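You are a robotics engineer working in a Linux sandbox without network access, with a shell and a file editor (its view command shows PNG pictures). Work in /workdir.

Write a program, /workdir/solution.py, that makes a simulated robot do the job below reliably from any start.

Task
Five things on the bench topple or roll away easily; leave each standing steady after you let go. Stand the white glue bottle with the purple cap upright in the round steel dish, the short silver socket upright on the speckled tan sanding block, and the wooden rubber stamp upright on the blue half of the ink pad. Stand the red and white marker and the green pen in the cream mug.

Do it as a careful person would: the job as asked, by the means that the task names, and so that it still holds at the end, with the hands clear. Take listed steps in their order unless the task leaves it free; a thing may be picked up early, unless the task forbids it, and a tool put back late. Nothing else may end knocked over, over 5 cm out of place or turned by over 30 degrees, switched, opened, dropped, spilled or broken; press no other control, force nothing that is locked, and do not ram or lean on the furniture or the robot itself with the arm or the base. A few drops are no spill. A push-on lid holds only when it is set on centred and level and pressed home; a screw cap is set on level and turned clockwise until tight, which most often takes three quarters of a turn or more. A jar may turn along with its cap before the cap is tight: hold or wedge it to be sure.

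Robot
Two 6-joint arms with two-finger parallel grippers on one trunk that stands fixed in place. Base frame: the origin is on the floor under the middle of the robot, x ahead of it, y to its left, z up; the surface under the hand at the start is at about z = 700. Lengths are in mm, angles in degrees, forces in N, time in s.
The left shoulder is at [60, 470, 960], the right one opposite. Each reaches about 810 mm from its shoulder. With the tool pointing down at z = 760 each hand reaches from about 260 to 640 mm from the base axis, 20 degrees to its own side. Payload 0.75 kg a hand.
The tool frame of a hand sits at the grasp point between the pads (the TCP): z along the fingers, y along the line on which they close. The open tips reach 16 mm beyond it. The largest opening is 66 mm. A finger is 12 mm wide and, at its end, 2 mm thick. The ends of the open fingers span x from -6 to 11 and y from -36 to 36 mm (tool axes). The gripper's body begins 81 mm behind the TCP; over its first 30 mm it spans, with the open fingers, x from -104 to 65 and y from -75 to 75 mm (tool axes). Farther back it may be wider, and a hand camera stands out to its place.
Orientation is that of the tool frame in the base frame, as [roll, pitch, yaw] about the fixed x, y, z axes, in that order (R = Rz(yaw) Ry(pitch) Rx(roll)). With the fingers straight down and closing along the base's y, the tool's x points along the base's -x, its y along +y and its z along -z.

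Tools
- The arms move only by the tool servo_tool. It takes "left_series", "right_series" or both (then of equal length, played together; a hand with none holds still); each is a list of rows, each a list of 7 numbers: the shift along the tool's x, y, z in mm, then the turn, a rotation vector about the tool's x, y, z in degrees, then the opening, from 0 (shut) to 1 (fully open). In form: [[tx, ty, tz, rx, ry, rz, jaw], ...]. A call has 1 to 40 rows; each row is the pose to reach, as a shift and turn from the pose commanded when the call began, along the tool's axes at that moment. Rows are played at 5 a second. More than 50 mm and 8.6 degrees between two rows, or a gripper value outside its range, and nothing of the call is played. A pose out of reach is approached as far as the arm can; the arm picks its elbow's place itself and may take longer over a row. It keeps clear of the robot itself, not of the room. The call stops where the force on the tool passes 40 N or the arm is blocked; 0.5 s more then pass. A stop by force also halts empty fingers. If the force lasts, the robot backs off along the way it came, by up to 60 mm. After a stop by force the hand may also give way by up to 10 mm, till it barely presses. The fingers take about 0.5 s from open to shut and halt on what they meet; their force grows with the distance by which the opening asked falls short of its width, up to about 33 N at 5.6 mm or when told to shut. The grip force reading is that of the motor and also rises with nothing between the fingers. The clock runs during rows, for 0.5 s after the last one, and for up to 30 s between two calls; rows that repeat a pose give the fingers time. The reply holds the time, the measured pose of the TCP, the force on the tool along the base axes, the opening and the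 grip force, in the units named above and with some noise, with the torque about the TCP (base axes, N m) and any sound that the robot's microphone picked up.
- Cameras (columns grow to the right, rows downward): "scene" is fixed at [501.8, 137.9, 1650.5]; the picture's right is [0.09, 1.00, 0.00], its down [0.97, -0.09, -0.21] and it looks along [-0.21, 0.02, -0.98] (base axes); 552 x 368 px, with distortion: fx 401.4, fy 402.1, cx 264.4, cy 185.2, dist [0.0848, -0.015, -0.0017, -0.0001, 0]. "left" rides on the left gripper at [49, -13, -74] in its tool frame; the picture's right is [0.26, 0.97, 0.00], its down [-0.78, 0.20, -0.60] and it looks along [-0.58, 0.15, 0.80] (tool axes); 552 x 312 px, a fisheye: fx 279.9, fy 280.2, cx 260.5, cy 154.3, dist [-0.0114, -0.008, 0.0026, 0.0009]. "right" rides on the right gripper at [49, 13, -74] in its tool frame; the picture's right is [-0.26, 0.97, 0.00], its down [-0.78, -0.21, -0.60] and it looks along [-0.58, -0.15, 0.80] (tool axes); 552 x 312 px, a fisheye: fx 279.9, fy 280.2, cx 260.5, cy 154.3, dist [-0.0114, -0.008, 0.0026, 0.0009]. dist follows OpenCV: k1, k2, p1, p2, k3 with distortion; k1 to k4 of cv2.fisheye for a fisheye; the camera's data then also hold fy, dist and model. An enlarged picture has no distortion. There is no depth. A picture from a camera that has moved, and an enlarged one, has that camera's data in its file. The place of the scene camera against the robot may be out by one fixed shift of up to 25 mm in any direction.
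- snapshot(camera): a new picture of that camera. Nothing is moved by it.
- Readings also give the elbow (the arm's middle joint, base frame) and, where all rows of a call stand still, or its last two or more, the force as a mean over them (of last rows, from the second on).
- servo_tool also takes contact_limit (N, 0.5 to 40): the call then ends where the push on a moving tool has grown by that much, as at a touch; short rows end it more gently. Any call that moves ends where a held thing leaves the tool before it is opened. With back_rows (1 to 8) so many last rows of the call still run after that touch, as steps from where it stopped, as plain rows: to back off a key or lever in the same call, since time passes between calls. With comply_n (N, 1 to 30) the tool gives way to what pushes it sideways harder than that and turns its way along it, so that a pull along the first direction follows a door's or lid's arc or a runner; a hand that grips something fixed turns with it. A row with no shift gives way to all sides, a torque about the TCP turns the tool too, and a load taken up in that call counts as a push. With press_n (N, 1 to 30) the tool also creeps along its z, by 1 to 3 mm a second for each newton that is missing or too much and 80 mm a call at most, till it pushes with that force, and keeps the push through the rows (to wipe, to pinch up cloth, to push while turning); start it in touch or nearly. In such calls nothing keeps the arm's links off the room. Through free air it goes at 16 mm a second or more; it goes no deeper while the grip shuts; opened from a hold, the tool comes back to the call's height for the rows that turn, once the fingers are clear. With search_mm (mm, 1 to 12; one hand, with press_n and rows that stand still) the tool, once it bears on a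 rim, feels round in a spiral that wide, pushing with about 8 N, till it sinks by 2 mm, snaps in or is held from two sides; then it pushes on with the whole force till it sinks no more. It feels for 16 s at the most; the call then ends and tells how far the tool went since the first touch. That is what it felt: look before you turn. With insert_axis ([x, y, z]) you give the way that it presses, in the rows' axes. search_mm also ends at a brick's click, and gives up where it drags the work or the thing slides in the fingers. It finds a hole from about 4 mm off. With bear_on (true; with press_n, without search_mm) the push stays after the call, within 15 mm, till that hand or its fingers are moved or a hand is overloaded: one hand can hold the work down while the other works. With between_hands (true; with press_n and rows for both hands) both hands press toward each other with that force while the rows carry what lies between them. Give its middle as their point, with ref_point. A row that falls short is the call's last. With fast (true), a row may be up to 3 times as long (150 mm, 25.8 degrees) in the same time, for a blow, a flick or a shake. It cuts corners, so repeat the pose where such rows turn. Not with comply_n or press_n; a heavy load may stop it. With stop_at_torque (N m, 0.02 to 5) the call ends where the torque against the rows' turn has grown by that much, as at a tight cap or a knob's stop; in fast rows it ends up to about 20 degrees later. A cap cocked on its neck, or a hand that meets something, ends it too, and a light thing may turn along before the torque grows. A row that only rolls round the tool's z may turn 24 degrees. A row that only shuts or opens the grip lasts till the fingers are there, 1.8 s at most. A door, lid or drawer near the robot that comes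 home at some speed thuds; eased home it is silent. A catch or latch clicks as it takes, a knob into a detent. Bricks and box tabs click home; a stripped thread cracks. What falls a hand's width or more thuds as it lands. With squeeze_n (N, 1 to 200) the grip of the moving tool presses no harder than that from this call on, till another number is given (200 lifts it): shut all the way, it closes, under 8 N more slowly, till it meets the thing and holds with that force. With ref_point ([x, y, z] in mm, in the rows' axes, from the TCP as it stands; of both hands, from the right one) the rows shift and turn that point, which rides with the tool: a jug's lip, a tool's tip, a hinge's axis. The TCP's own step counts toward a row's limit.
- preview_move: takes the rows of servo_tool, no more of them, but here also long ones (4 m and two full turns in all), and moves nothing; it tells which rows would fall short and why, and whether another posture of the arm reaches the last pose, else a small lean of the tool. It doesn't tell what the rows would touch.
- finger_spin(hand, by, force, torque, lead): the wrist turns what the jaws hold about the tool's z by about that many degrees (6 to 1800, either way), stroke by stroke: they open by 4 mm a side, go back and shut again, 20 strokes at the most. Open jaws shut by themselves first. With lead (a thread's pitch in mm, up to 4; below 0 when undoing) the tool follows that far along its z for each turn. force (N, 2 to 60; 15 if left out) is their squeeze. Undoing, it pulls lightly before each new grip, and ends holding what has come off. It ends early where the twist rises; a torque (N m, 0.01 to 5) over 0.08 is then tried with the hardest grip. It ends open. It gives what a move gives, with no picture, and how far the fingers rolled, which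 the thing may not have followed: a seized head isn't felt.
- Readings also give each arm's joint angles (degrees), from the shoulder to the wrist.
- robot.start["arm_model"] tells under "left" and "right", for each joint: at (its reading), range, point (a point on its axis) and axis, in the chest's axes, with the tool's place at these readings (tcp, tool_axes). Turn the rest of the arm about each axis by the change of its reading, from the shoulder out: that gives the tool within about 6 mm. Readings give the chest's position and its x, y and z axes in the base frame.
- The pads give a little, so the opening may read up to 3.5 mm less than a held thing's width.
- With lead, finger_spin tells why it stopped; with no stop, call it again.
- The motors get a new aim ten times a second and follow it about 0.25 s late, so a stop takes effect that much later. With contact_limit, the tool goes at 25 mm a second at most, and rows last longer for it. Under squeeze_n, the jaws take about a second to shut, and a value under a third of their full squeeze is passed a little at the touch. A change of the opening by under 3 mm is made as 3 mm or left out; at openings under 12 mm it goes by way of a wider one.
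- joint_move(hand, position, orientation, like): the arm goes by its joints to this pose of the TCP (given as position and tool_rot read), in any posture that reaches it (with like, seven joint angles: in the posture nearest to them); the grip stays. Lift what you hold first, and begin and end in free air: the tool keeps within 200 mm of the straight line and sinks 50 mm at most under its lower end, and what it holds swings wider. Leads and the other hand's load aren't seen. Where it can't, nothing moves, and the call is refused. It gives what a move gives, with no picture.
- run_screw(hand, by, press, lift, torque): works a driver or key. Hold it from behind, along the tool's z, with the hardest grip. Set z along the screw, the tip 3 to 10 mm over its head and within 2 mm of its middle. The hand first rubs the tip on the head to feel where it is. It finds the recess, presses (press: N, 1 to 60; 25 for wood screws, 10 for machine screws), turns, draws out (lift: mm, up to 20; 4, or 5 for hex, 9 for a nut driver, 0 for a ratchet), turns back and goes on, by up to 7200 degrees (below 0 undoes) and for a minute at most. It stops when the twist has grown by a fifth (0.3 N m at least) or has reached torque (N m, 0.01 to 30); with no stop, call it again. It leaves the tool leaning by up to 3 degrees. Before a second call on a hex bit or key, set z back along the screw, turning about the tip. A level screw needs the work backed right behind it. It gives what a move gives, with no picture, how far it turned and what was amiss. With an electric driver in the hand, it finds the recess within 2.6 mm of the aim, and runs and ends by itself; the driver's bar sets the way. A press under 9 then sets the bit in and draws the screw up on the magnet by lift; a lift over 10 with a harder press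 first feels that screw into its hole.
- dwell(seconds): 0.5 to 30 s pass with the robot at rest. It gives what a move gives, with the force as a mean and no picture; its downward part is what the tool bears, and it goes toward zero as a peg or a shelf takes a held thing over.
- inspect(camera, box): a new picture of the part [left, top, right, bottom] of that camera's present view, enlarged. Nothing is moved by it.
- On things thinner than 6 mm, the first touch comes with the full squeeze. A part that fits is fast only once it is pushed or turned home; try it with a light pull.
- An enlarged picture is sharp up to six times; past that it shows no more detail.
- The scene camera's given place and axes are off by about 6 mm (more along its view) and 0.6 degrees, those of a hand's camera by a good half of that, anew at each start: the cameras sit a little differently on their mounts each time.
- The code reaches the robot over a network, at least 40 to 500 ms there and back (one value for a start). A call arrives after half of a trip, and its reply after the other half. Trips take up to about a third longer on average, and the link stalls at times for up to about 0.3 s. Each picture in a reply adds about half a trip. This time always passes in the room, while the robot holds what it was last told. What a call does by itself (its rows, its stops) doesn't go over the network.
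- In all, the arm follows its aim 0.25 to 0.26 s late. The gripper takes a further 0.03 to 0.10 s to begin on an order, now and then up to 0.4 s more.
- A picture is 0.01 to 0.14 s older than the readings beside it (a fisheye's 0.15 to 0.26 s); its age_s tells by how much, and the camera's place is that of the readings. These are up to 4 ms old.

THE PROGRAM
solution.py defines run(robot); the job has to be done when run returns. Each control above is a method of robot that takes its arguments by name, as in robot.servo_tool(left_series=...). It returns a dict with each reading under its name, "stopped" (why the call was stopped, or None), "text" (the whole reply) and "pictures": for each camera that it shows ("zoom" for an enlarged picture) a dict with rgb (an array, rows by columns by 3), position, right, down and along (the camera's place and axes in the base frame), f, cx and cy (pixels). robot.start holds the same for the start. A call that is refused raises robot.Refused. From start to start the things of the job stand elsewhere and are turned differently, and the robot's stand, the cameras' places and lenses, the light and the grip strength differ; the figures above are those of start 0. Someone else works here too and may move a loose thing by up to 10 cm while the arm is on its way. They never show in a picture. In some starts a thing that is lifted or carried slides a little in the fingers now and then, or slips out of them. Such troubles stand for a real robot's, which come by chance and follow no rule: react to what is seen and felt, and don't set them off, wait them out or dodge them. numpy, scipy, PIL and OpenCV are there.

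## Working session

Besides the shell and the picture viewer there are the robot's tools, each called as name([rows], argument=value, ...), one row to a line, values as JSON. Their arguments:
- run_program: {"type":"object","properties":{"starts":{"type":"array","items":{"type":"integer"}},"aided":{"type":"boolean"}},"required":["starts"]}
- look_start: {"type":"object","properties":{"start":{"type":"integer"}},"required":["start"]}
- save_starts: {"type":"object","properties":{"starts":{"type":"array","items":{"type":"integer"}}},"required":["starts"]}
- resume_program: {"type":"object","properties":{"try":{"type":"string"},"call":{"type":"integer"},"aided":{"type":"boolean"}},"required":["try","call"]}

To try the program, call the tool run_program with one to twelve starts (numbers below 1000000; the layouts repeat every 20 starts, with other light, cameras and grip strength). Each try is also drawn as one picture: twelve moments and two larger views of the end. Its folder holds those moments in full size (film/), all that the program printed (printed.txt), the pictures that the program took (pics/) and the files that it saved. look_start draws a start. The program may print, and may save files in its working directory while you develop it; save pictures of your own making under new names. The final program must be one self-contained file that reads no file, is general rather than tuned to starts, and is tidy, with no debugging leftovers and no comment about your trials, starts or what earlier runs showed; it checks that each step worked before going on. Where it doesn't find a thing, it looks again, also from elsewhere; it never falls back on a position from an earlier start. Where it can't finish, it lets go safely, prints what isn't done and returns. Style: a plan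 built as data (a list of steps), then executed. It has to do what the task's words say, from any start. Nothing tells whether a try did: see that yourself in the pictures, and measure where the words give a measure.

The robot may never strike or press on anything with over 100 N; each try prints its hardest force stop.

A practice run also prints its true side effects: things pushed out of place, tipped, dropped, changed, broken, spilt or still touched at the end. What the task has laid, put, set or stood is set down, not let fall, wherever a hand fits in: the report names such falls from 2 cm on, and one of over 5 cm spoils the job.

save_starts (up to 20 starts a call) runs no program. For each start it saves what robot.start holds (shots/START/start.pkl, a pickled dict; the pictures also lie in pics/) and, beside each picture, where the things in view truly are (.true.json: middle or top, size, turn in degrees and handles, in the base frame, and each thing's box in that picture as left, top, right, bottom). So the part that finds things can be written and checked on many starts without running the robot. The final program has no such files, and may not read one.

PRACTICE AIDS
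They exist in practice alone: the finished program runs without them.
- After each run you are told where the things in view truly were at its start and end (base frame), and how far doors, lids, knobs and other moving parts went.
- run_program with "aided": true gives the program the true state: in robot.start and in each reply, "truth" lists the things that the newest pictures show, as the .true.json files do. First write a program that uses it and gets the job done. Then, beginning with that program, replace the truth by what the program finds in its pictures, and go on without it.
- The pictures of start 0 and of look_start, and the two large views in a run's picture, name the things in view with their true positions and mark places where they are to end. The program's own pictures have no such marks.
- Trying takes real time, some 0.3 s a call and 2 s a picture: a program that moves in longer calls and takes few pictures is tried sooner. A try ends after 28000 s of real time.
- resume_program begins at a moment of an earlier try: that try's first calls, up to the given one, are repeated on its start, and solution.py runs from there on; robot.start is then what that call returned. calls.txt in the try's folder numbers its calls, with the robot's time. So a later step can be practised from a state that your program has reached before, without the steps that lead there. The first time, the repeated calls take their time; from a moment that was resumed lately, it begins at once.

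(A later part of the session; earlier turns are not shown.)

```bash
cd /workdir && cat src/c2_find.py src/d_kin.py
```

```text
def probes(view, kind, pose):
    """For each colour of a thing at this pose, points that the view shows on it and just beside it."""
    clouds = [carried(pose, points) for _, points in kind.parts]
    pixels = [view.project(cloud) for cloud in clouds]
    depth = max(view.depth(np.vstack(clouds)).mean(), 40.0)
    low, high = np.vstack(pixels).min(0), np.vstack(pixels).max(0)
    scale = min(1.2 * depth / view.f, 200 / (high - low).max())
    low = low - 7 / scale
    labels = np.full(((high - low) * scale + 8).astype(int)[::-1], -1.0, np.float32)
    for i in np.argsort([-np.linalg.norm(cloud.mean(0) - view.pose[:3, 3]) for cloud in clouds]):
        hull = cv2.convexHull(((pixels[i] - low) * scale * 16).astype(np.int32))
        cv2.fillConvexPoly(labels, hull, int(i), shift=4)
    colours = np.array([colour for colour, _ in kind.parts] + ["other"])[labels.astype(int)]
    found = []
    for colour in dict.fromkeys(colour for colour, _ in kind.parts if colour not in ("any", "other")):
        on = (colours == colour).astype(np.uint8)
        beside = (cv2.dilate(on, np.ones((9, 9))) > on) & (colours != "any")
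        deep = max(np.mean([view.depth(c).mean() for c, part in zip(clouds, kind.parts) if part[0] == colour]), 20)
        sets = []
        for mask in (on > cv2.erode(on, np.ones((13, 13))), beside):
            spots = np.argwhere(mask)[:, ::-1]
            spots = spots[np.unique(np.arange(350) * 0.618034 % 1 * len(spots) // 1).astype(int)] if len(spots) else spots
            sets.append(view.pose[:3, 3] + deep * view.rays(spots / scale + low))
        found.append((colour, *sets))
    return found


def colour_scores(view, usable, kind, pose, shifts):
    """How well a thing's colours fit at each of these level shifts, and how much of it would show."""
    scores, shown = [], []
    for colour, *sets in probes(view, kind, pose):
        means = []
        for points in sets:
            if len(points) == 0:
                means.append(np.zeros((2, len(shifts))))
                continue
            pixels = view.project(points + shifts[:, None]).astype(np.float32)
            counts = cv2.remap(usable, pixels, None, cv2.INTER_NEAREST)
            match = cv2.remap(view.shade(colour), pixels, None, cv2.INTER_LINEAR)
            share = counts.mean(1)
            means.append(((match * counts).mean(1) / np.maximum(share, 0.5), share))
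        scores.append(means[0][0] - means[1][0])
        shown.append(means[0][1])
    return np.average(scores, axis=0, weights=[2.5, 1][:len(scores)]), shown[0]


def ring_scores(view, usable, kind, low, size, z):
    """How well a thing's round edges fit at each place of a level, and how much of them would show."""
    scores, shown = [], []
    red, green, blue = np.moveaxis(np.log(view.rgb + np.float32(10)), 2, 0)
    tones = blur(np.dstack([green, 1.5 * (red - blue)]), 0.3 * view.f / (view.pose[2, 3] - z + 40))
    for radius, height in kind.rings:
        pad = int(radius) + 4
        frame = low - pad, np.add(size, 2 * pad), z + height
        level = blur(view.from_above(tones, *frame), 0.6)
        counts = cv2.erode(view.from_above(usable, *frame), np.ones((5, 5))).astype(np.float32)
        slope = (cv2.Sobel(level, -1, 0, 1) + 1j * cv2.Sobel(level, -1, 1, 0)) / 8
        edge = counts * (slope ** 2).sum(2) / ((np.abs(slope) ** 2).sum(2) + 0.015 ** 2)
        offset = np.add.outer(np.arange(-pad, pad + 1), 1j * np.arange(-pad, pad + 1))
        band = np.exp(-0.5 * (np.abs(offset) - radius) ** 2)
        radial = band * np.exp(2j * np.angle(offset)) / band.sum()
        share = cv2.filter2D(counts, -1, band / band.sum())[pad:-pad, pad:-pad]
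        fit = sum(cv2.filter2D(np.float32(part(edge)), -1, part(radial)) for part in (np.real, np.imag))
        scores.append(fit[pad:-pad, pad:-pad] / np.maximum(share, 0.5))
        shown.append(share)
    return np.mean(scores, axis=0), np.mean(shown, axis=0)


@dataclass
class Sighting:
    pose: np.ndarray
    score: float    # 1 for a perfect fit of which at least half is shown
    shown: float    # the share of the thing that is open to the view


NOTHING = Sighting(np.eye(4), 0.0, 1.0)


def best_of(fits):
    return max(fits, key=lambda fit: fit.score, default=NOTHING)


def best_near(view, usable, kind, pose, step, angles=(0,), hinge=None):
    """The best fit among some turns of a pose about a hinge's z, and a square of shifts across that."""
    if hinge is None:
        hinge = shift(*carried(pose, kind.cloud).mean(0) if pose[2, 2] < 0.99 else pose[:3, 3])
    shifts = grid(*[step * np.arange(-4, 5)] * 2, [0]) @ hinge[:3, :3].T
    fits = []
    for angle in angles:
        turned = hinge @ turn(z=angle) @ np.linalg.inv(hinge) @ pose
        scores, shown = colour_scores(view, usable, kind, turned, shifts)
        k = np.argmax(scores - 1e-4 * np.linalg.norm(shifts, axis=1))
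        fits.append(Sighting(shift(*shifts[k]) @ turned, scores[k], shown[k]))
    return best_of(fits)


def refit(view, usable, kind, pose, hinge=None):
    """The best fit of a thing within a centimetre or so of a pose."""
    if kind.rings:
        low = pose[:2, 3].round() - 12
        scores, shown = ring_scores(view, usable, kind, low, (25, 25), pose[2, 3])
        place, score = peak(scores)
        if place is None:
            return Sighting(pose, min(scores[12, 12], 0.1), shown[12, 12])
        return Sighting(shift(*(low + place), pose[2, 3]), score, shown[tuple(place.astype(int))])
    for step, angle in ((2.5, 8.0), (1.2, 4.0), (0.6, 2.0), (0.3, 1.0)):
        best = best_near(view, usable, kind, pose, step, angle * np.array([0, -1, 1, -2, 2]), hinge)
        pose = best.pose
    return best


def summits(surface, spacing, least):
    """The places of a surface's eight highest peaks."""
    tops = np.argwhere((surface == cv2.dilate(surface, np.ones((spacing, spacing)))) & (surface > least))
    return sorted(tops, key=lambda top: -surface[tuple(top)])[:8]


def search(view, usable, kind):
    """The best few fits of a thing anywhere in a view, resting in any way on the bench."""
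    if kind.rings:
        scores, _ = ring_scores(view, usable, kind, BenchMap.LOW, BenchMap.SIZE, BENCH)
        return [Sighting(shift(*BenchMap.LOW + top, BENCH), scores[tuple(top)], 1.0) for top in summits(scores, 25, 0.2)]
    colour, points = kind.parts[0]
    small = cv2.resize(view.shade(colour) * usable, None, fx=0.25, fy=0.25, interpolation=cv2.INTER_AREA)
    sigma = np.sort(np.ptp(points, axis=0))[1] * 0.08 * view.f / (view.pose[2, 3] - BENCH)
    rough = []
    for top in summits(blur(small, sigma) - 0.7 * blur(small, 2 * sigma), 9, 0.08):
        for rest in kind.rests:
            middle = carried(rest, points).mean(0)
            spot = view.on_level(top[::-1] * 4.0 + 1.5, BENCH + middle[2])
            if (spot[:2] > BenchMap.LOW).all() and (spot[:2] < BenchMap.LOW + BenchMap.SIZE).all():
                angles = np.arange(0, kind.period, 20) if rest[2, 2] > 0.99 else np.arange(0, 360, 12)
                fits = [best_near(view, usable, kind, shift(*spot) @ turn(z=angle) @ shift(*-middle) @ rest, 4.0)
                        for angle in angles]
                rough += [best_of(fits[:len(fits) // 2]), best_of(fits[len(fits) // 2:])]
    return sorted(rough, key=lambda fit: -fit.score)[:7]


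# -------------------------------------------------------------------------------- kinematics

UPPER_ARM, FOREARM, HAND_LENGTH, ELBOW_OFFSET = 305.9, 300.0, 199.8, 11.23
JOINT_LOW = np.array([-150.0, -95.0, 46.0, -160.0, 12.0, -163.0])
JOINT_HIGH = np.array([150.0, 64.0, 160.0, 160.0, 118.0, 163.0])


def about(axis, angle):
    """Rotation matrices about the y (1) or the z (2) axis."""
    c, s = np.cos(np.radians(angle)), np.sin(np.radians(angle))
    R = np.zeros(np.shape(angle) + (3, 3))
    i, j = (2, 0) if axis == 1 else (0, 1)
    R[..., axis, axis], R[..., i, i], R[..., j, j], R[..., j, i], R[..., i, j] = 1, c, c, s, -s
    return R


def forward(shoulder, q):
    """The tool's pose, and a point on each joint's axis and its direction, at joint angles q."""
    heading = about(2, q[..., 0])
    fore = heading @ about(1, q[..., 1] + q[..., 2])
    rolled = fore @ about(2, q[..., 3])
    R = rolled @ about(1, q[..., 4]) @ about(2, q[..., 5])
    elbow = shoulder + UPPER_ARM * (heading @ about(1, q[..., 1] + ELBOW_OFFSET))[..., 2]
    wrist = elbow + FOREARM * fore[..., 2]
    T = np.zeros(q.shape[:-1] + (4, 4))
    T[..., :3, :3], T[..., :3, 3], T[..., 3, 3] = R, wrist + HAND_LENGTH * R[..., 2], 1
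    base = np.broadcast_to(shoulder, elbow.shape)
    points = np.stack([base, base, elbow, wrist, wrist, wrist], -2)
    axes = np.stack([heading[..., 2], heading[..., 1], heading[..., 1],
                     fore[..., 2], rolled[..., 1], R[..., 2]], -2)
    return T, points, axes


def inverse(shoulder, T):
    """Joint angles for tool poses, elbow up and wrist bent down; out of reach, the arm is straight."""
    d = T[..., :3, 3] - HAND_LENGTH * T[..., :3, 2] - shoulder
    far = np.minimum(np.linalg.norm(d, axis=-1), UPPER_ARM + FOREARM)
    pitch = np.arctan2(np.hypot(d[..., 0], d[..., 1]), d[..., 2])

    def corner(a, b):
        return np.arccos(np.clip((a * a + far * far - b * b) / (2 * a * far), -1, 1))

    heading = np.degrees(np.arctan2(d[..., 1], d[..., 0]))
    upper = np.degrees(pitch - corner(UPPER_ARM, FOREARM)) - ELBOW_OFFSET
    fore = np.degrees(pitch + corner(FOREARM, UPPER_ARM))
    M = np.swapaxes(about(2, heading) @ about(1, fore), -1, -2) @ T[..., :3, :3]
    wrist = np.degrees([np.arctan2(M[..., 1, 2], M[..., 0, 2]), np.arccos(np.clip(M[..., 2, 2], -1, 1)),
                        np.arctan2(M[..., 2, 1], -M[..., 2, 0])])
    return np.stack([heading, upper, fore - upper, *wrist], -1)


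def joint_room(q):
    """How far the joint nearest to a limit is from it."""
    return np.minimum(q - JOINT_LOW, JOINT_HIGH - q).min(-1)


def gravity(shoulder, q, load):
    """Roughly the torque (N m) that the arm's weight and a load (kg) put on each joint."""
    T, points, axes = forward(shoulder, q)
    tcp = T[..., :3, 3]
    torque = np.zeros(q.shape)
    for place, mass, joints in ((points[..., 2, :], 0.9, 2), (points[..., 3, :], 0.7, 3),
                                (tcp - 120 * T[..., :3, 2], 0.7, 6), (tcp, load, 6)):
        moment = np.cross(place[..., None, :] - points, -UP) * mass * 9.81e-3
        torque[..., :joints] += (moment * axes).sum(-1)[..., :joints]
    return torque
```

```bash
cd /workdir && cat src/e_arm.py src/f_bench.py
```

```text
# --------------------------------------------------------------------------------------- arm

FULL_GAP = 66.0
DOWN = turn(y=180)
FINGERTIP = np.array([4.0, 0.0, 16.0])
# joint angle minus its command: a sag and a friction, each a constant plus a share of the torque
SAG = np.array([[0, 0.085, -0.355, 0, 0, 0], [0, 0.157, 0.196, 0.3, 0.3, 0]])
FRICTION = np.array([[0.16, 0.486, 0.2, 0.2, 0.27, 0.19], [0, 0.087, 0.07, 0, 0, 0]])
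SOFTNESS = np.array([0.25, 0.36, 0.21])    # of the first three joints, in degrees per N m
STRETCHED = 68.0    # below this elbow angle, shoulder and elbow friction together read as nearly 40 N
LEAST_STEP = np.array([0.04, 0.04, 0.05, 0.15, 0.15, 0.3])
# what sets the true hand off from its reading: the map's shift and turn, joint offsets, joint flex
ERROR_SIZE = np.array([15, 15, 6, 0.6, 0.6, 0.6, 0.8, 0.8, 0.8, 2.5, 2.5, 2.5, 0, 0.12, 0.15, 0.5, 0.5, 0])


def finger(gap, side):
    """The corners of a finger in the tool frame."""
    rows = ((16, (-0.8, 8.9), (0, 2.3)), (-14, (-11.4, 14.75), (2.9, 15.7)), (-55, (-26, 28), (6, 27)))
    return np.array([(x, side * (gap / 2 + y), z) for z, xs, ys in rows for x in xs for y in ys])


def hand_balls(gap):
    """Balls (x, y, z, radius) that fill the hand, the fingers first."""
    fingers = [(x, side * (gap / 2 + y), z, radius) for side in (-1, 1) for x, y, z, radius in (
        (4, 2, 11, 5.5), (3, 4, 2, 8), (2, 8, -11, 12), (1, 12, -27, 16), (-10, 15, -48, 17), (12, 15, -48, 17))]
    body = [(0, y, -90, 24) for y in (-54, -27, 0, 27, 54)]
    body += [(0, side * (gap / 2 + 10), -68, 23) for side in (-1, 1)]
    body += [(-9, 0, -118, 38), (-50, 0, -127, 20), (-87, -8, -118, 32), (-87, 8, -118, 32), (48, 0, -88, 23),
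             (0, 0, -160, 36), (0, 0, -200, 45)]
    return np.array(fingers + body, float)


class Arm:
    """One arm: where its hand truly is, and how to bring it to a pose in spite of its soft joints."""

    def __init__(self, robot, side):
        self.robot, self.side = robot, side
        self.sign = 1 if side == "left" else -1
        self.shoulder = np.array([60.0, 470.0 * self.sign, 960.0])
        self.rest = shift(45, 280 * self.sign, 1080) @ turn(z=-95 * self.sign) @ DOWN
        self.error, self.doubt = np.zeros(18), np.diag(ERROR_SIZE ** 2)
        self.heading, self.trim = np.zeros(6), np.zeros((3, 6))
        self.held, self.hold, self.opening = None, None, FULL_GAP
        self.note(robot.start)
        self.commanded = self.reading
        self.mount = np.linalg.inv(self.reading) @ camera_pose(robot.start["pictures"][side])
        self.lens, self.finger_views, self.last_seen = self.mount, [], None

    def note(self, reply):
        self.reading = shift(*reply[f"{self.side}_position"])
        self.reading[:3, :3] = Rotation.from_euler("xyz", reply[f"{self.side}_tool_rot"], degrees=True).as_matrix()
        self.gap, self.force = reply[f"{self.side}_finger_gap"], reply[f"{self.side}_ft_force"]

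    @property
    def joints(self):
        return inverse(self.shoulder, self.reading)

    @property
    def pose(self):
        return self.true_pose(self.joints, self.error)

    def torque(self, q):
        return gravity(self.shoulder, q, KINDS[self.held].load if self.held else 0.0)

    @staticmethod
    def base(error):
        """The robot's base frame in the frame of the map."""
        pivot = shift(400, 0, BENCH)
        return nudged(pivot, error[:6]) @ np.linalg.inv(pivot)

    def true_pose(self, q, error):
        return self.base(error) @ forward(self.shoulder, q + error[6:12] + error[12:] * self.torque(q))[0]

    def joints_for(self, T):
        q = inverse(self.shoulder, np.linalg.inv(self.base(self.error)) @ T) - self.error[6:12]
        return q - self.error[12:] * self.torque(q)

    def balls(self, q, gap):
        """Centres and radii of balls that fill the hand and the forearm at these joint angles."""
        hand = hand_balls(gap)
        points = carried(self.base(self.error), forward(self.shoulder, q)[1])
        share = np.linspace(0, 0.8, 5)[:, None]
        forearm = points[..., 2:3, :] * (1 - share) + points[..., 3:4, :] * share
        centres = np.concatenate([carried(self.true_pose(q, self.error), hand[:, :3]), forearm], -2)
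        return centres, np.r_[hand[:, 3], np.full(5, 45.0)]

    def cover(self, view):
        """Close the pixels of the scene camera's view that this arm and its load may hide."""
        centres, radii = self.balls(self.joints, self.gap)
        margin = 30.0 if self.last_seen is None else 8.0
        for pixel, size in zip(view.project(centres), (radii + margin) * view.f / view.depth(centres)):
            cv2.circle(view.open, pixel.round().astype(int), int(size), 0, -1)
        view.paint(view.open, np.vstack([self.shoulder, centres[-5:]]), 0, 55 + margin)
        self.cover_load(view, self.pose)

    def cover_load(self, view, tool):
        if self.held:
            for _, points in KINDS[self.held].parts:
                view.paint(view.open, carried(tool @ self.hold, points), 0, 5.0)

    # ---- seeing

    def look(self, bench_map):
        """The view of the hand's camera, put in its true place by the bench's grain; None if that fails."""
        picture = self.robot.inspect(camera=self.side, box=[80, 0, 440, 240])["pictures"]["zoom"]
        self.reading = camera_pose(picture) @ np.linalg.inv(self.mount)
        if not self.held and len(self.finger_views) < 3:
            self.finger_views.append((picture, self.gap))
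            self.place_lens()
        q, tool = self.joints, self.pose
        if self.last_seen is not None:
            travel = np.abs(q - self.last_seen).sum()
            self.doubt += np.diag(np.r_[[0.4] * 3, [0] * 3, [0.02] * 3, [0.05] * 3, [0] * 6] ** 2 * (0.5 + travel / 8))
        view = view_of(picture, tool @ self.lens)
        for side in (-1, 1):
            view.paint(view.open, carried(tool, finger(self.gap, side)), 0, 2.0)
        self.cover_load(view, tool)
        guess = view.pose
        for reach in (70,) if self.last_seen is None else (25, 60):
            noise = bench_map.register(view, view.open, reach)
            if noise is not None and self.believe(q, guess, view.pose, noise):
                view.pose = self.pose @ self.lens
                return view
            view.pose = guess
        return None

    def believe(self, q, guess, seen, noise):
        """Take in where the camera was seen to be, unless that is too far from the guess."""
        slope = np.array([twist(guess, self.true_pose(q, self.error + step) @ self.lens)
                          for step in 0.01 * np.eye(18)]).T / 0.01
        surprise = twist(guess, seen)
        spread = slope @ self.doubt @ slope.T + noise + np.diag([0.3] * 3 + [0.05] * 3) ** 2
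        if surprise @ np.linalg.solve(spread, surprise) > 150:
            return False
        gain = self.doubt @ slope.T @ np.linalg.inv(spread)
        self.error = self.error + gain @ surprise
        self.doubt = self.doubt - gain @ slope @ self.doubt
        self.last_seen = q
        return True

    def place_lens(self):
        """Find how the camera sits on its mount from the outlines of the dark fingertips."""
        outlines = []
        for picture, gap in self.finger_views:
            points, outward = [], []
            for side in (-1, 1):
                corners = finger(gap, side)
                for a, b, count in ((7, 3, 8), (2, 0, 5), (0, 4, 8)):
                    points.append(np.linspace(corners[a], corners[b], count + 2)[1:-1])
                    x, y = np.diff(view_of(picture, self.mount).project(corners[[a, b]]), axis=0)[0]
                    outward += [side * np.array([-y, x]) / np.hypot(x, y)] * count
            level = blur(np.log(picture["rgb"].max(2) + np.float32(30)), 0.8)
            outlines.append((view_of(picture, self.mount), level, np.vstack(points), np.array(outward)))
        best = np.zeros(3)
        for step, count, across in ((1.0, 10, 4.0), (0.4, 4, 2.5), (0.15, 4, 1.5)):
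            shifts = best + grid(*[step * np.arange(-count, count + 1)] * 3)
            score = -1e-4 * (shifts ** 2).sum(1)
            for view, level, points, outward in outlines:
                pixels = view.project(points - shifts[:, None])
                outside, inside = (cv2.remap(level, np.float32(pixels + way * across * outward), None,
                                             cv2.INTER_LINEAR) for way in (1, -1))
                score += np.tanh((outside - inside) / 0.5).mean(1)
            best = shifts[score.argmax()]
        self.lens = shift(*best) @ self.mount

    # ---- moving

    def command_for(self, q, heading):
        """The pose to command so that the joints, each going its way or slack, stop at q."""
        torque = self.torque(q)
        lag = (SAG[0] + SAG[1] * torque - heading * (FRICTION[0] + FRICTION[1] * np.abs(torque))
               + self.trim[heading.astype(int), range(6)])
        return forward(self.shoulder, q - lag)[0]

    def command_after_stop(self):
        """The pose that the motors pull toward, told by the force that they read."""
        q = self.joints
        _, points, axes = forward(self.shoulder, q)
        felt = np.cross(axes[:3], points[3] - points[:3]) @ self.force / 1000
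        lag = SAG[0] + SAG[1] * gravity(self.shoulder, q, 0.0) + np.r_[SOFTNESS * felt - (0, 0.25, 0.1), 0, 0, 0]
        return forward(self.shoulder, q - lag)[0]

    def play(self, commands, openings):
        """Send tool poses and finger gaps as rows; a stop or a lost load is a setback."""
        for first in range(0, len(commands), 40):
            moves = np.linalg.inv(self.commanded) @ np.array(commands[first:first + 40])
            rows = np.c_[moves[:, :3, 3], Rotation.from_matrix(moves[:, :3, :3]).as_rotvec(degrees=True),
                         np.clip(openings[first:first + 40], 0, FULL_GAP) / FULL_GAP]
            reply = self.robot.servo_tool(**{f"{self.side}_series": rows.tolist()})
            self.note(reply)
            trouble = reply["stopped"] or next((key for key in reply if "out of reach" in key), None)
            self.commanded = self.command_after_stop() if trouble else self.commanded @ moves[-1]
            if self.held and self.gap < 0.5 * KINDS[self.held].width:
                trouble, self.held = f"the {self.held} slipped out of the fingers", None
            if trouble and (self.held or "left the tool" not in trouble):
                raise Setback(trouble.split(";")[0])

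    def stairs(self, start, end):
        """Commands that move shoulder and elbow by turns, the lifting one first, with the other slack."""
        first, second = (1, 2) if self.heading[1] < 0 else (2, 1)
        stops = np.linspace(start, end, int(abs(end[1] - start[1]) / 1.2) + 2)
        for before, after in zip(stops, stops[1:]):
            for q, slack in ((np.where(np.arange(6) == second, before, after), second), (after, first)):
                yield from [self.command_for(q, self.heading * (np.arange(6) != slack))] * 2

    def follow(self, path, pace, free=True):
        """Go along joint angles, by at most pace mm a row. A move through free air teaches the friction."""
        q = self.joints
        path = np.vstack([q, path])
        steps = np.maximum(np.linalg.norm(np.diff(forward(self.shoulder, path)[0][:, :3, 3], axis=0), axis=1),
                           np.abs(np.diff(path, axis=0)).sum(1) * 3.5)
        gone = np.r_[0, np.cumsum(steps)]
        phase = np.linspace(0, 1, int(1.6 * gone[-1] / pace) + 3)[1:]
        marks = gone[-1] * (phase - 0.6 * np.sin(2 * np.pi * phase) / (2 * np.pi))
        commands = [self.commanded]
        for aim in np.array([np.interp(marks, gone, angles) for angles in path.T]).T:
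            moves = np.abs(aim - q) > LEAST_STEP
            self.heading = np.where(moves, np.sign(aim - q), self.heading)
            by_turns = aim[2] < STRETCHED and self.heading[1] * self.heading[2] < 0
            for command in self.stairs(q, aim) if by_turns else [self.command_for(aim, self.heading)]:
                commands += list(line(commands[-1], command, 45.0, 8.0)[1:])
            q = np.where(moves, aim, q)
        commands = commands[1:] + commands[-1:] * 2
        self.play(commands, [self.opening] * len(commands))
        if free:
            miss = np.clip(self.joints - path[-1], -0.6, 0.6)
            self.trim += 0.35 * miss
            self.trim[self.heading.astype(int), range(6)] += 0.45 * miss
            self.trim = self.trim.clip(-1.2, 1.2)

    def glide(self, T, pace=12.0, free=True):
        """Go straight to a pose."""
        path = self.joints_for(line(self.pose, T))
        if joint_room(path).min() < -5:
            raise Setback("a pose is out of the arm's reach")
        self.follow(path[1:], pace, free)

    def settle(self, T, tolerance):
        """Go straight to a pose, and make good what the joints' friction leaves over."""
        for _ in range(4):
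            self.glide(T)
            miss = np.linalg.norm(twist(self.pose, T)[:3])
            if miss > 12:
                raise Setback("something is in the hand's way")
            if miss < tolerance:
                return

    def touch_down(self, T):
        """Lower the hand by small steps, to a little past a pose, till it meets a surface; then ease off."""
        free_lag = None
        for lift in np.arange(self.pose[2, 3] - T[2, 3] - 3.5, -11, -3.5):
            self.glide(shift(z=lift) @ T, pace=7.0, free=False)
            lag = self.pose[2, 3] - T[2, 3] - lift
            if free_lag is None or lag < free_lag:
                free_lag = min(lag, 2.0)
            if lag > free_lag + 3.0:
                self.heading = np.zeros(6)
                self.play([self.command_for(self.joints, self.heading)] * 2, [self.opening] * 2)
                return lift + lag
        raise Setback("no surface where one was expected")

    def set_fingers(self, opening, pace):
        """Bring the fingers to a gap, by pace mm a row; at 0 they squeeze what they meet."""
        openings = list(spaced(self.gap, opening, pace)[1:]) + [opening] * 3
        self.opening = opening
        self.play([self.commanded] * len(openings), openings)

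    def go_to_rest(self):
        """Go to the resting pose by the robot's own joint move, which also renews the commanded pose."""
        angles = Rotation.from_matrix(self.rest[:3, :3]).as_euler("xyz", degrees=True)
        self.note(self.robot.joint_move(hand=self.side, position=self.rest[:3, 3].tolist(),
                                        orientation=angles.tolist()))
        self.commanded, self.heading, self.trim = self.rest, np.zeros(6), self.trim.clip(-0.2, 0.2)


# ------------------------------------------------------------------------------------- bench

PLATFORM = brick((0, 182), (-625, 625), (790, 835), 14.0)
SURE, FAINT = 0.5, 0.25     # the scores of a fit that proves a thing, and that speaks against it
MUG_INSIDE = 36.0


def middle_of(name, pose):
    return carried(pose, np.array([[0, 0, KINDS[name].cloud[:, 2].max() / 2]]))[0]


def on_map(view, image):
    return view.from_above(image, BenchMap.LOW, BenchMap.SIZE, BENCH)


def patches(mask, least):
    """The connected parts of a mask that have more than some area, the largest first."""
    count, labels, stats, _ = cv2.connectedComponentsWithStats(cv2.morphologyEx(mask, cv2.MORPH_OPEN, np.ones((7, 7))))
    areas = stats[:, cv2.CC_STAT_AREA]
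    return [np.uint8(labels == k) for k in sorted(range(1, count), key=lambda k: -areas[k]) if areas[k] > least]


class Bench:
    """What is known of the bench: its grain, where the things are, and what else is in the way."""

    def __init__(self, robot, arms):
        self.robot, self.arms = robot, arms
        self.eye = camera_pose(robot.start["pictures"]["scene"])
        self.map = BenchMap()
        self.poses, self.false_alarms = {}, {}
        self.clutter, self.room = np.zeros((0, 3)), np.zeros(BenchMap.SIZE)
        self.beyond = np.zeros(BenchMap.SIZE, np.uint8)     # what is seen to lie off the bench top
        self.first_view, self.first_poses = None, {}

    def scene_view(self, about=None):
        """An enlarged view from the scene camera of all the bench, or of the part about a point."""
        plain = view_of(self.robot.start["pictures"]["scene"], self.eye)
        size = np.array(plain.rgb.shape[1::-1])
        tile = (size * 0.36).astype(int)
        if about is None:
            corners = grid((0, 0.5, 1), (0, 0.5, 1), [0])[:, :2] * (size - tile)
            corners = [c for c in corners
                       if plain.on_level(c + grid((0, 1), (0, 1), [0])[:, :2] * tile, BENCH)[:, 0].max() > 200]
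        else:
            corners = [np.clip(plain.project(about) - tile / 2, 0, size - tile)]
        pictures = [self.robot.inspect(camera="scene", box=np.r_[c, c + tile].astype(int).tolist())["pictures"]["zoom"]
                    for c in corners]
        view = stitched(pictures, self.eye)
        view.paint(view.open, PLATFORM - (20, 0, 0), 0)
        for arm in self.arms:
            arm.cover(view)
        return view

    def survey(self):
        """With the arms at rest, find every thing anew, and map the bench round them."""
        view = self.scene_view()
        if self.first_view is None:
            self.outline(view)
            for name in KINDS:
                self.locate(view, name)
            self.scale(view)
        top = self.outline(view)
        for name in KINDS:
            self.locate(view, name)
        if self.first_view is None:
            self.first_view, self.first_poses = view, dict(self.poses)
        bare = view.open.copy()
        for name, pose in self.poses.items():
            for _, points in KINDS[name].parts:
                view.paint(bare, carried(pose, points), 0, 6.0)
        self.take_stock(view, top, bare)

    def outline(self, view):
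        """The mask of the bench top on the map; note what lies off it."""
        seen = np.uint8(BenchMap.grain(view, view.open, BenchMap.LOW, BenchMap.SIZE)[1])
        plain = (patches(seen, 1500) or [np.ones_like(seen)])[0]
        top = cv2.fillConvexPoly(np.zeros_like(seen), cv2.convexHull(cv2.findNonZero(plain)), 1)
        self.beyond = on_map(view, cv2.erode(view.open, np.ones((41, 41)))) > cv2.dilate(top, np.ones((61, 61)))
        return top

    def scale(self, view):
        """Raise or lower the scene camera till the dish and the ink pad come out at their sizes."""
        def moved(pose, lift):
            return shift(*(pose[:2, 3] - self.eye[:2, 3]) * lift / (self.eye[2, 3] - BENCH)) @ pose

        lifts, scores = np.arange(-42.0, 43, 6), []
        for lift in lifts:
            view.pose = shift(z=lift) @ self.eye
            scores.append(sum(refit(view, view.open, KINDS[name], moved(self.poses[name], lift)).score
                              for name in ("dish", "pad") if name in self.poses))
        lift = np.average(lifts, weights=np.exp((np.array(scores) - np.max(scores)) / 0.03))
        self.poses = {name: moved(pose, lift) for name, pose in self.poses.items()}
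        self.eye = view.pose = shift(z=lift) @ self.eye

    def take_stock(self, view, top, bare):
        """Note the free room on the bench top, and take whatever else is on it for an obstacle."""
        free = top & sum(patches(self.map.add(view, bare), 1500))
        self.room = cv2.distanceTransform(free, cv2.DIST_L2, 5)
        stuff = top & on_map(view, bare) & (1 - cv2.dilate(free, np.ones((11, 11))))
        thick = cv2.distanceTransform(stuff, cv2.DIST_L2, 5)[::6, ::6]
        spots = np.argwhere(thick > 3)
        clutter = [np.c_[BenchMap.LOW + 6 * spots, BENCH + np.minimum(4 * thick[tuple(spots.T)], 35)]]
        white = np.uint8(on_map(view, view.shade("white") * bare) > 0.5) & (1 - free)
        for patch in patches(stuff | white, 2500):
            if (patch & white).sum() > 2000 and (patch & stuff).sum() > 300:    # a big bottle, which is tall
                offsets = BenchMap.LOW + np.argwhere(patch & stuff) - self.eye[:2, 3]
                nearest = offsets[np.linalg.norm(offsets, axis=1).argmin()]
                foot = self.eye[:2, 3] + nearest * (1 + 28 / max(np.linalg.norm(nearest), 1))
                if np.linalg.norm(foot - self.poses.get("pad", DOWN)[:2, 3]) > 140:
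                    clutter.append(lathed((52, 0), (52, 275), (1, 275)) + (*foot, BENCH))
        self.clutter = np.vstack(clutter)

    def usable(self, view, name):
        """The pixels of a view where neither the robot nor another thing may hide this thing."""
        mask = view.open.copy()
        for other, pose in self.poses.items():
            if other not in (name, "dish", "pad", dict(PLAN).get(name)):
                for _, points in KINDS[other].parts:
                    view.paint(mask, carried(pose, points), 0, 1.5)
        if dict(PLAN).get(name) == "mug" and "mug" in self.poses:
            wall = np.zeros_like(mask)
            view.paint(wall, carried(self.poses["mug"], KINDS["mug"].parts[0][1]), 1)
            view.paint(wall, carried(self.poses["mug"], circle(MUG_INSIDE, 95, 24)), 0)
            mask &= 1 - wall
        return mask

    def seated(self, view, name, pose):
        """A pose seen as if on the bench, raised along the line of sight onto what lies under it."""
        kind = KINDS[name]
        key = carried(pose, kind.parts[0][1]).mean(0)
        for support in ("dish", "block", "pad") if kind.grips else ():
            if support in self.poses:
                raised = shift(*view.on_level(view.project(key), key[2] + KINDS[support].seat) - key) @ pose
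                outline = cv2.convexHull(np.float32(carried(self.poses[support], KINDS[support].cloud)[:, :2]))
                if cv2.pointPolygonTest(outline, middle_of(name, raised)[:2], False) > 0:
                    return raised
        return pose

    def is_look_alike(self, name, fit):
        """Whether a fit lies off the bench, or on something that was there while the thing was elsewhere."""
        middle = middle_of(name, fit.pose)
        if self.beyond[tuple(np.clip(middle[:2] - BenchMap.LOW, 0, BenchMap.SIZE - 1).astype(int))]:
            return True
        if name not in self.first_poses or np.linalg.norm(middle - middle_of(name, self.first_poses[name])) < 45:
            return False
        return refit(self.first_view, self.first_view.open, KINDS[name], fit.pose).score > 0.75 * fit.score

    def spot(self, view, usable, name):
        """The best fit of a thing anywhere in a view: on the bench, on another thing or in the mug."""
        kind = KINDS[name]
        fits = [refit(view, usable, kind, self.seated(view, name, fit.pose)) for fit in search(view, usable, kind)]
        fits = [Sighting(fit.pose, fit.score * min(1, 0.55 + fit.shown / 2), fit.shown) for fit in fits
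                if fit.score > FAINT and not self.is_look_alike(name, fit)]
        if not kind.stands and "mug" in self.poses:
            fit = best_of(best_near(view, usable, kind, leaning(name, self.poses["mug"], angle, flip), 1.5)
                          for angle in range(0, 360, 8) for flip in (False, True))
            fits.append(Sighting(fit.pose, 1.7 * fit.score, fit.shown))     # the mug shades and crowds it
        return best_of(fits)

    def locate(self, view, name):
        """Renew a thing's pose from a view. One that isn't where it was, and isn't found, is forgotten."""
        usable, near = self.usable(view, name), NOTHING
        if name in self.poses:
            near = refit(view, usable, KINDS[name], self.poses[name])
            if near.score > 0.62 and np.linalg.norm(twist(self.poses[name], near.pose)[:3]) < 8:
                self.poses[name] = near.pose
                return
        far = self.spot(view, usable, name)
        if far.score > max(near.score + 0.03, 0.45):
            self.poses[name] = far.pose
        elif near.score > FAINT + 0.1:
            self.poses[name] = near.pose
        elif near.shown > 0.4:
            self.poses.pop(name, None)

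    def verdict(self, view, name):
        """Whether a view shows a thing where it is believed to be; None if it can't tell."""
        kind, pose = KINDS[name], self.poses[name]
        points = carried(pose, kind.parts[0][1])
        slant = (view.pose[2, 3] - points[:, 2].mean()) / np.linalg.norm(points.mean(0) - view.pose[:3, 3])
        if view.depth(points).min() < 30 or slant < (0.45 if kind.rings else 0.15):
            return None
        fit = refit(view, self.usable(view, name), kind, pose)
        if fit.shown < (0.35 if kind.grips else 0.09):
            return None
        score = fit.score / min(1, 2 * fit.shown)
        away = np.linalg.norm(middle_of(name, fit.pose) - middle_of(name, pose))
        if score < FAINT or (score > SURE and away > (9 if fit.shown > 0.7 else 12)):
            return False
        if fit.shown > 0.8 and score > 0.65 and view.depth(points).mean() < 300:
            self.poses[name] = fit.pose
        return True if score > SURE and (fit.shown > 0.35 or away < 5) else None

    def glance(self, arm, name):
        """Look from a hand, and from above if need be; tell whether a thing is still in its place."""
        view = arm.look(self.map)
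        here = view and self.verdict(view, name)
        if here:
            return True
        middle = middle_of(name, self.poses[name])
        above = self.scene_view(middle)
        from_above = self.verdict(above, name)
        if from_above or np.linalg.norm(self.false_alarms.get(name, 0) - middle) < 5:
            return True
        gone = here is False or from_above is False
        for each in filter(None, (above, view)):
            fit = self.spot(each, self.usable(each, name), name)
            away = np.linalg.norm(middle_of(name, fit.pose) - middle)
            if fit.score > (SURE if gone else 0.65) and away < 140:
                self.poses[name] = fit.pose
                return away < 9
        if gone:
            self.false_alarms[name] = middle
            del self.poses[name]
        return not gone

    def obstacles(self, arm, without=()):
        """A tree of points on all that an arm has to keep off, but for some things."""
        parked = brick((0, 125), np.array([150, 420]) * -arm.sign, (1055, 1300), 25.0)
        clouds = [carried(pose, KINDS[name].cloud) for name, pose in self.poses.items() if name not in without]
        robot = carried(arm.base(arm.error), np.vstack([PLATFORM, parked]))
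        return cKDTree(np.vstack(clouds + [robot, self.clutter]))

    def is_done(self, name, where):
        """Whether a thing was last seen standing wholly on its place."""
        if name not in self.poses or where not in self.poses:
            return False
        pose = np.linalg.inv(self.poses[where]) @ self.poses[name]
        if where == "mug":
            return abs(pose[2, 2]) > 0.5 and np.linalg.norm(middle_of(name, pose)[:2]) < MUG_INSIDE
        cloud = KINDS[name].cloud
        foot = np.abs(carried(pose, cloud[cloud[:, 2] < 1])[:, :2])
        inside = {"dish": np.hypot(*foot.T) < 62, "block": foot < (55, 31), "pad": foot < (50, 31)}[where].all()
        return inside and pose[2, 2] > 0.99 and abs(pose[2, 3] - KINDS[where].seat) < 7


def leaning(name, mug, angle, flip):
    """The pose of a pen that leans across the mug, toward a direction, on one end or the other."""
    radius, length = KINDS[name].width / 2, KINDS[name].cloud[:, 2].max()
    foot = shift(*mug[:3, 3]) @ turn(z=angle) @ shift(radius + 1 - MUG_INSIDE, 0, KINDS["mug"].seat + radius / 2)
    return foot @ turn(y=34) @ (shift(z=length) @ turn(x=180) if flip else np.eye(4))
```

```bash
cd /workdir && cat src/g_plan.py src/h_job.py
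```

```text
# ---------------------------------------------------------------------------------- planning

APPROACH = 90.0     # the hand comes in, and leaves, straight along its fingers over this length
FINGER_BALLS = 12


@dataclass
class Move:
    """A way for one arm to take a thing to a new pose."""

    arm: Arm
    hold: np.ndarray    # the thing's pose in the tool frame
    opening: float      # the gap of the fingers as they come in
    goal: np.ndarray    # the pose in which the thing is let go
    cost: float


def grasps(name, pose):
    """Tool poses that take a thing as it rests now, with the gap to come in by and a cost for each."""
    kind, found = KINDS[name], []
    upright, level = pose[2, 2] > 0.9, carried(pose, kind.cloud)[:, 2].min()
    for rank, height in enumerate(kind.grips):
        grip = carried(pose, np.array([[0, 0, height]]))[0]
        if upright:
            floor = level + kind.lowest_tip
            choices = grid(range(0, 360, 15), (-20, -8, 4, 14, 24, 34, 44, 54, 64), [0])
        else:
            floor = level + (3.0 if kind.stands else 0.0)
            along = np.degrees(np.arctan2(pose[1, 2], pose[0, 2]))
            choices = grid((along, along + 180), np.arange(-30, 61, 7.5), (0, -10, 10, -20, 20))
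        for yaw, tilt, roll in choices:
            opening = kind.width + (24 if upright or kind.stands else 20 if roll == 0 else 13)
            R = turn(z=yaw) @ turn(x=roll) @ turn(y=-tilt) @ DOWN
            ends = grid((-4.9, 4.9), (-opening / 2 - 2, opening / 2 + 2), [0])
            depth = min(13.0, (grip[2] - floor + carried(R, ends)[:, 2].min()) / -R[2, 2])
            if depth > 0.3:
                cost = 0.25 * rank + (roll / 18) ** 2 + 0.5 * ramp(-depth, -5, 0)
                cost += ((tilt - 8) / (80 if tilt > 8 else 25)) ** 2 if upright else (tilt / 70) ** 2
                found.append((shift(*grip) @ R @ shift(*(depth * UP - FINGERTIP)), opening, cost))
    return [np.array(column) for column in zip(*found)]


def goals_on(where, place):
    """Poses in which a thing may be let go on its place, and a cost for each."""
    seat = place @ shift(z=KINDS[where].seat)
    if where == "pad":
        choices = grid((0, -10, 10), [0], (0, -8, 8, 172, 180, 188))
        costs = np.abs(choices[:, 0]) / 20 + 0.3 * (choices[:, 2] % 180 > 0)
    else:
        choices = grid(*([(0, -15, 15, -30, 30), (0, -7, 7)] if where == "block" else [[0], [0]]), range(0, 360, 15))
        costs = (choices[:, 0] / 20) ** 2 + np.abs(choices[:, 1]) / 12
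    return np.array([seat @ shift(x, y) @ turn(z=angle) for x, y, angle in choices]), costs


def goals_in_mug(bench, name, by_top):
    """Poses of a pen that stands in the mug, clear of its wall and the other pen, and a cost for each."""
    kind, mug = KINDS[name], bench.poses["mug"]
    length, radius = kind.cloud[:, 2].max(), kind.width / 2
    choices = grid(range(0, 360, 15), (6, 18), range(17))
    offsets = np.vstack([np.zeros(3), circle(11, 0, 4), circle(20, 0, 12)])
    end = np.eye(4) if by_top else shift(z=length) @ turn(y=180)
    poses = np.array([shift(*mug[:3, 3] + offsets[int(k)]) @ turn(z=yaw) @ shift(z=KINDS["mug"].seat + 44)
                      @ turn(x=lean) @ shift(z=-42 / np.cos(np.radians(lean))) for yaw, lean, k in choices])
    axis = carried(poses, np.outer(np.linspace(0, 90, 10), UP))
    room = MUG_INSIDE - radius - np.linalg.norm(axis[..., :2] - mug[:2, 3], axis=-1).max(1)
    for other, pose in bench.poses.items():
        if other != name and bench.is_done(other, "mug"):
            tree = cKDTree(carried(pose, KINDS[other].cloud))
            swept = np.concatenate([axis + lift * UP for lift in range(0, 100, 12)], 1)
            room = np.minimum(room, tree.query(swept)[0].min(1) - radius)
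    good = room > min(4.0, room.max() - 2)
    return poses[good] @ end, ramp(-room[good], -14, 0) * 2


def hover_height(where):
    """How far over its goal a thing is brought before it is lowered."""
    return {"dish": 56.0, "mug": 112.0}.get(where, 40.0)


def posture_cost(arm, poses):
    """A cost for reaching tool poses; infinite beyond the joints' limits."""
    q = arm.joints_for(poses)
    room = joint_room(q)
    cost = 1.5 * ramp(-room, -16, 0) ** 2 + 0.3 * (q[..., 3] / 90) ** 2 + 0.15 * (q[..., 5] / 120) ** 2
    return np.where(room > 0, cost + 0.5 * ramp(-q[..., 2], -STRETCHED - 4, -STRETCHED + 12), np.inf)


def clearance(arm, obstacles, q, gap, load=None):
    """The room that hand, forearm and load (points in the tool frame) have at each of some postures."""
    centres, radii = arm.balls(q, gap)
    room = np.minimum(obstacles.query(centres, distance_upper_bound=100)[0], 100) - radii
    over_bench = centres[..., FINGER_BALLS:, 2] - radii[FINGER_BALLS:] - BENCH
    room = np.minimum(room.min(-1), over_bench.min(-1))
    if load is not None:
        points = carried(arm.true_pose(q, arm.error), load)
        near = np.minimum(obstacles.query(points, distance_upper_bound=50)[0], points[..., 2] - BENCH)
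        room = np.minimum(room, near.min(-1))
    return room


def room_cost(arm, obstacles, poses, gap, lift):
    """A cost for the tight spots at tool poses, and on the ways that back off from them or lift them."""
    ways = [poses @ shift(z=-back) for back in np.linspace(0, APPROACH, 5)]
    ways += [shift(z=share * lift) @ poses for share in (0.33, 0.67, 1)]
    q = arm.joints_for(np.array(ways))
    room = clearance(arm, obstacles, q, gap).min(0)
    return np.where((room > 3) & (joint_room(q).min(0) > -2), 3 * ramp(-room, -24, 0) ** 2, np.inf)


def release_gap(name):
    return KINDS[name].width + (22 if KINDS[name].stands else 13)


def best_goal(bench, arm, name, where, holds, costs, goals=None):
    """Among ways to hold a thing, each with its cost, the best one and its goal: (cost, index, goal)."""
    obstacles, kind = bench.obstacles(arm, [name] + [where] * (where in ("block", "pad"))), KINDS[name]
    tcp_height = np.linalg.inv(holds)[:, 2, 3]
    by_top = tcp_height > kind.cloud[:, 2].max() / 2
    best = (np.inf, None, None)
    for top in np.unique(by_top):
        chosen = np.flatnonzero((by_top == top) & np.isfinite(costs))
        if goals is not None:
            poses, extra = goals, np.zeros(len(goals))
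        elif where == "mug":
            poses, extra = goals_in_mug(bench, name, top)
        else:
            poses, extra = goals_on(where, bench.poses[where])
        tools = poses @ np.linalg.inv(holds[chosen])[:, None]
        total = costs[chosen, None] + extra + posture_cost(arm, tools)
        total += (np.degrees(np.arccos(np.clip(-tools[..., 2, 2], -1, 1))) / 55) ** 2
        if where == "mug":
            total += 1.5 * (tools[..., 2, 0] < 0)   # so held, the hand's camera would look past the mug
        order = np.argsort(total, axis=None)[:np.isfinite(total).sum()]
        for batch in np.array_split(order[:3000], 15):
            i, j = np.unravel_index(batch, total.shape)
            if len(batch) == 0 or total[i[0], j[0]] > best[0]:
                break
            full = total[i, j] + room_cost(arm, obstacles, tools[i, j], release_gap(name), hover_height(where))
            k = full.argmin()
            best = min(best, (full[k], chosen[i[k]], poses[j[k]]), key=lambda choice: choice[0])
    return best


def best_move(bench, name, pose, where, goals=None):
    """The best way for either arm to take a thing from a pose to its place, or to one of some goals."""
    tools, openings, costs = grasps(name, pose)
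    moves = []
    for arm in bench.arms:
        total = costs + posture_cost(arm, tools)
        obstacles = bench.obstacles(arm, [name])
        for opening in np.unique(openings):
            some = np.isfinite(total) & (openings == opening)
            if some.any():
                total[some] += room_cost(arm, obstacles, tools[some], opening, 60.0)
        holds = np.linalg.inv(tools) @ pose
        cost, k, goal = best_goal(bench, arm, name, where, holds, total, goals)
        if np.isfinite(cost):
            moves.append(Move(arm, holds[k], openings[k], goal, cost))
    return min(moves, key=lambda move: move.cost, default=None)


def free_spots(bench, name, near):
    """For free spots of the bench, the nearest to a point first, poses in which a thing may rest there."""
    kind = KINDS[name]
    spots = BenchMap.LOW + 30 * np.argwhere(bench.room[::30, ::30] > (45 if kind.stands else 75))
    for other, pose in bench.poses.items():
        if other != name:
            spots = spots[cKDTree(carried(pose, KINDS[other].cloud)[:, :2]).query(spots)[0] > 55]
    for spot in sorted(spots, key=lambda spot: np.linalg.norm(spot - near))[:20]:
        yield np.array([shift(*spot, BENCH) @ turn(z=angle) @ kind.rests[0] for angle in range(0, 360, 30)])


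def plan_move(bench, name, where):
    """A move that brings a thing to its place or, where no arm can, to a spot from which one can."""
    pose = bench.poses[name]
    options = [(best_move(bench, name, pose, where), where, 0.0)]
    if options[0][0] is None or options[0][0].cost > 6:
        for goals in free_spots(bench, name, (pose[:2, 3] + bench.poses[where][:2, 3]) / 6 + (200, 0)):
            first = best_move(bench, name, pose, None, goals)
            second = first and best_move(bench, name, first.goal, where)
            if second:
                options.append((first, None, second.cost + 1.5))
            if len(options) > 4:
                break
    options = [option for option in options if option[0]]
    if not options:
        raise Setback("no arm has a clear way to do it")
    return min(options, key=lambda option: option[0].cost + option[2])[:2]


def route(arm, obstacles, end):
    """Joint angles of a clear way from the hand's pose to another, in three legs: up, across and down."""
    load = carried(arm.hold, KINDS[arm.held].cloud[::7]) if arm.held else None
    lifts = (0, 30, 60, 100, 150, 210)

    def legs_from(pose):
        legs = [arm.joints_for(line(pose, shift(z=lift) @ pose, 10.0)) for lift in lifts]
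        rooms = [clearance(arm, obstacles, leg, arm.opening) for leg in legs]
        return [(lift, leg) for lift, leg, room in zip(lifts, legs, rooms)
                if joint_room(leg).min() > -4 and room.min() > min(room[0] - 3, 12)]

    best = (np.inf, None)
    downs = legs_from(end)
    for lift, up in legs_from(arm.pose):
        for drop, down in downs:
            across = np.linspace(up[-1], down[-1], int(np.abs(up[-1] - down[-1]).max() / 2.5) + 3)
            room = clearance(arm, obstacles, across, arm.opening, load).min()
            if room > 8:
                best = min(best, (lift + drop + 25 * max(0, 30 - room), (up, across, down[::-1])),
                           key=lambda choice: choice[0])
    if best[1] is None:
        raise Setback("no clear way for the arm")
    return [leg for leg in best[1] if np.abs(leg[0] - leg[-1]).max() > 0.2]


# --------------------------------------------------------------------------------------- job

def travel(bench, arm, end):
    for leg in route(arm, bench.obstacles(arm), end):
        arm.follow(leg, 28.0 if arm.held else 40.0)


def lookouts(arm):
    """Poses high over the bench from which a hand's camera sees its different parts."""
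    for x, y, yaw, tilt in ((330, 170, -35, -15), (400, 40, -45, -12), (400, 330, 0, -12), (300, 260, -80, -20),
                            (470, 180, -20, 0), (300, 400, 25, -15)):
        yield shift(x, y * arm.sign, 990) @ turn(z=yaw * arm.sign) @ turn(y=-tilt) @ DOWN


def get_bearings(bench, arm):
    """Before a hand first goes near anything, find out where it truly is."""
    for pose in lookouts(arm):
        if arm.last_seen is None:
            travel(bench, arm, pose)
            arm.look(bench.map)
    if arm.last_seen is None:
        raise Setback("the hand's camera can't make out the bench")


def seek(bench, names):
    """Look from the hands for things that the scene camera doesn't show."""
    for arm in bench.arms:
        for pose in lookouts(arm):
            if all(name in bench.poses for name in names):
                break
            travel(bench, arm, pose)
            view = arm.look(bench.map)
            for name in names if view else ():
                if name not in bench.poses:
                    bench.locate(view, name)
        withdraw(bench, arm)
    missing = [name for name in names if name not in bench.poses]
    if missing:
        raise Setback(f"can't find the {' or the '.join(missing)}")


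def pick(bench, name, move):
    """Come up to a thing, looking on the way, and take it."""
    arm, kind = move.arm, KINDS[name]
    first = bench.poses[name]
    grasp = first @ np.linalg.inv(move.hold)

    def target(back):
        now = bench.poses[name]
        change = shift(*(now - first)[:3, 3]) if first[2, 2] > 0.9 else now @ np.linalg.inv(first)
        return change @ grasp @ shift(z=-back)

    def check():
        if not bench.glance(arm, name):
            raise Setback(f"the {name} isn't where it was")

    get_bearings(bench, arm)
    arm.set_fingers(move.opening, 30.0)
    travel(bench, arm, target(APPROACH))
    check()
    arm.settle(target(50.0), 4.0)
    check()
    arm.settle(target(22.0), 3.0)
    check()
    if kind.stands:
        arm.settle(target(0.0), 2.2)
        check()
    else:
        arm.settle(shift(z=7) @ target(0.0), 2.5)
        check()
        arm.touch_down(target(0.0))
    arm.set_fingers(max(kind.width - 9, 0), 5.0)
    arm.set_fingers(0.0, 30.0)
    if not -6 < arm.gap - kind.width < 5:
        raise Setback(f"the fingers closed to {arm.gap:.0f} mm, not on the {name}")
    hold = np.linalg.inv(arm.pose) @ bench.poses.pop(name)
    grip = min(carried(hold, np.outer(kind.grips, UP)), key=np.linalg.norm)
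    arm.held, arm.hold = name, shift(y=-grip[1]) @ hold
    arm.glide(shift(z=14) @ arm.pose, free=False)


def put(bench, arm, where, goal):
    """Carry the held thing to a goal and let go of it there; False if its place is no longer there."""
    name = arm.held
    start = bench.poses[where] if where else np.eye(4)

    def target(lift):
        change = (bench.poses[where] - start)[:3, 3] if where else np.zeros(3)
        return shift(*change + lift * UP) @ goal @ np.linalg.inv(arm.hold)

    def in_place():
        return bench.glance(arm, where) if where else arm.look(bench.map) or True

    travel(bench, arm, target(hover_height(where)))
    if not in_place():
        return False
    for lift in (hover_height(where) - 10, 20.0):
        arm.settle(target(lift), 3.0)
        if not in_place():
            arm.glide(shift(z=hover_height(where) - lift) @ arm.pose)
            return False
    if arm.touch_down(target(0.0)) > 19:
        arm.glide(target(hover_height(where)))
        return False
    bench.poses[name], arm.held = arm.pose @ arm.hold, None
    arm.opening = KINDS[name].width + 3
    arm.set_fingers(release_gap(name), 4.0)
    arm.glide(arm.pose @ shift(z=-APPROACH), free=False)
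    return True


def deliver(bench, arm, where, origin):
    """Bring the held thing to its place, following that if it has been moved."""
    for _ in range(4):
        if where not in bench.poses:
            travel(bench, arm, shift(z=40) @ origin)
            bench.locate(bench.scene_view(), where)
        if where not in bench.poses:
            break
        goal = best_goal(bench, arm, arm.held, where, arm.hold[None], np.zeros(1))[2]
        if goal is None:
            break
        if put(bench, arm, where, goal):
            return
    raise Setback(f"the {where} isn't where it was")


def put_aside(bench, arm, near):
    """Set the held thing down on a free spot of the bench."""
    for goals in free_spots(bench, arm.held, near):
        goal = best_goal(bench, arm, arm.held, None, arm.hold[None], np.zeros(1), goals)[2]
        try:
            if goal is not None and put(bench, arm, None, goal):
                return
        except Setback as setback:
            print(f"setting it aside: {setback}")
        if not arm.held:
            return


def withdraw(bench, arm):
    """Bring an arm back to its rest, out of the scene camera's view."""
    for _ in range(4):
        try:
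            if arm.opening < arm.gap + 1 and not arm.held:
                arm.set_fingers(min(arm.gap + 20, FULL_GAP), 6.0)
            if clearance(arm, bench.obstacles(arm), arm.joints, arm.opening) < 10:
                arm.glide(arm.pose @ shift(z=-60), free=False)
            travel(bench, arm, arm.true_pose(inverse(arm.shoulder, arm.rest), arm.error))
            arm.go_to_rest()
            return
        except (Setback, arm.robot.Refused) as setback:
            print(f"withdrawing the {arm.side} arm: {setback}")


def attempt(bench, name, where):
    """One go at a step. Whatever happens, it ends with empty hands at rest."""
    if name not in bench.poses or where not in bench.poses:
        seek(bench, (where, name))
        if bench.is_done(name, where):
            return
    move, where = plan_move(bench, name, where)
    arm, origin = move.arm, bench.poses[name]
    try:
        pick(bench, name, move)
        if where:
            deliver(bench, arm, where, origin @ np.linalg.inv(arm.hold))
        else:
            put(bench, arm, None, move.goal)
    finally:
        if arm.held:
            put_aside(bench, arm, middle_of(name, origin)[:2])
        withdraw(bench, arm)


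def run(robot):
    arms = [Arm(robot, side) for side in ("left", "right")]
    for arm in sorted(arms, key=lambda arm: -abs(arm.reading[1, 3])):
        arm.go_to_rest()
    bench = Bench(robot, arms)
    tries = dict.fromkeys(PLAN, 0)
    while True:
        bench.survey()
        open_steps = [step for step in PLAN if not bench.is_done(*step)]
        step = next((step for step in open_steps if tries[step] < TRIES_PER_STEP), None)
        if step is None:
            break
        tries[step] += 1
        try:
            attempt(bench, *step)
        except (Setback, robot.Refused) as setback:
            print(f"{step[0]} to {step[1]}: {setback}")
    for name, where in open_steps:
        print(f"not done: the {name} isn't standing on or in the {where}")
    if not open_steps:
        print("done: all five things stand in their places")
```

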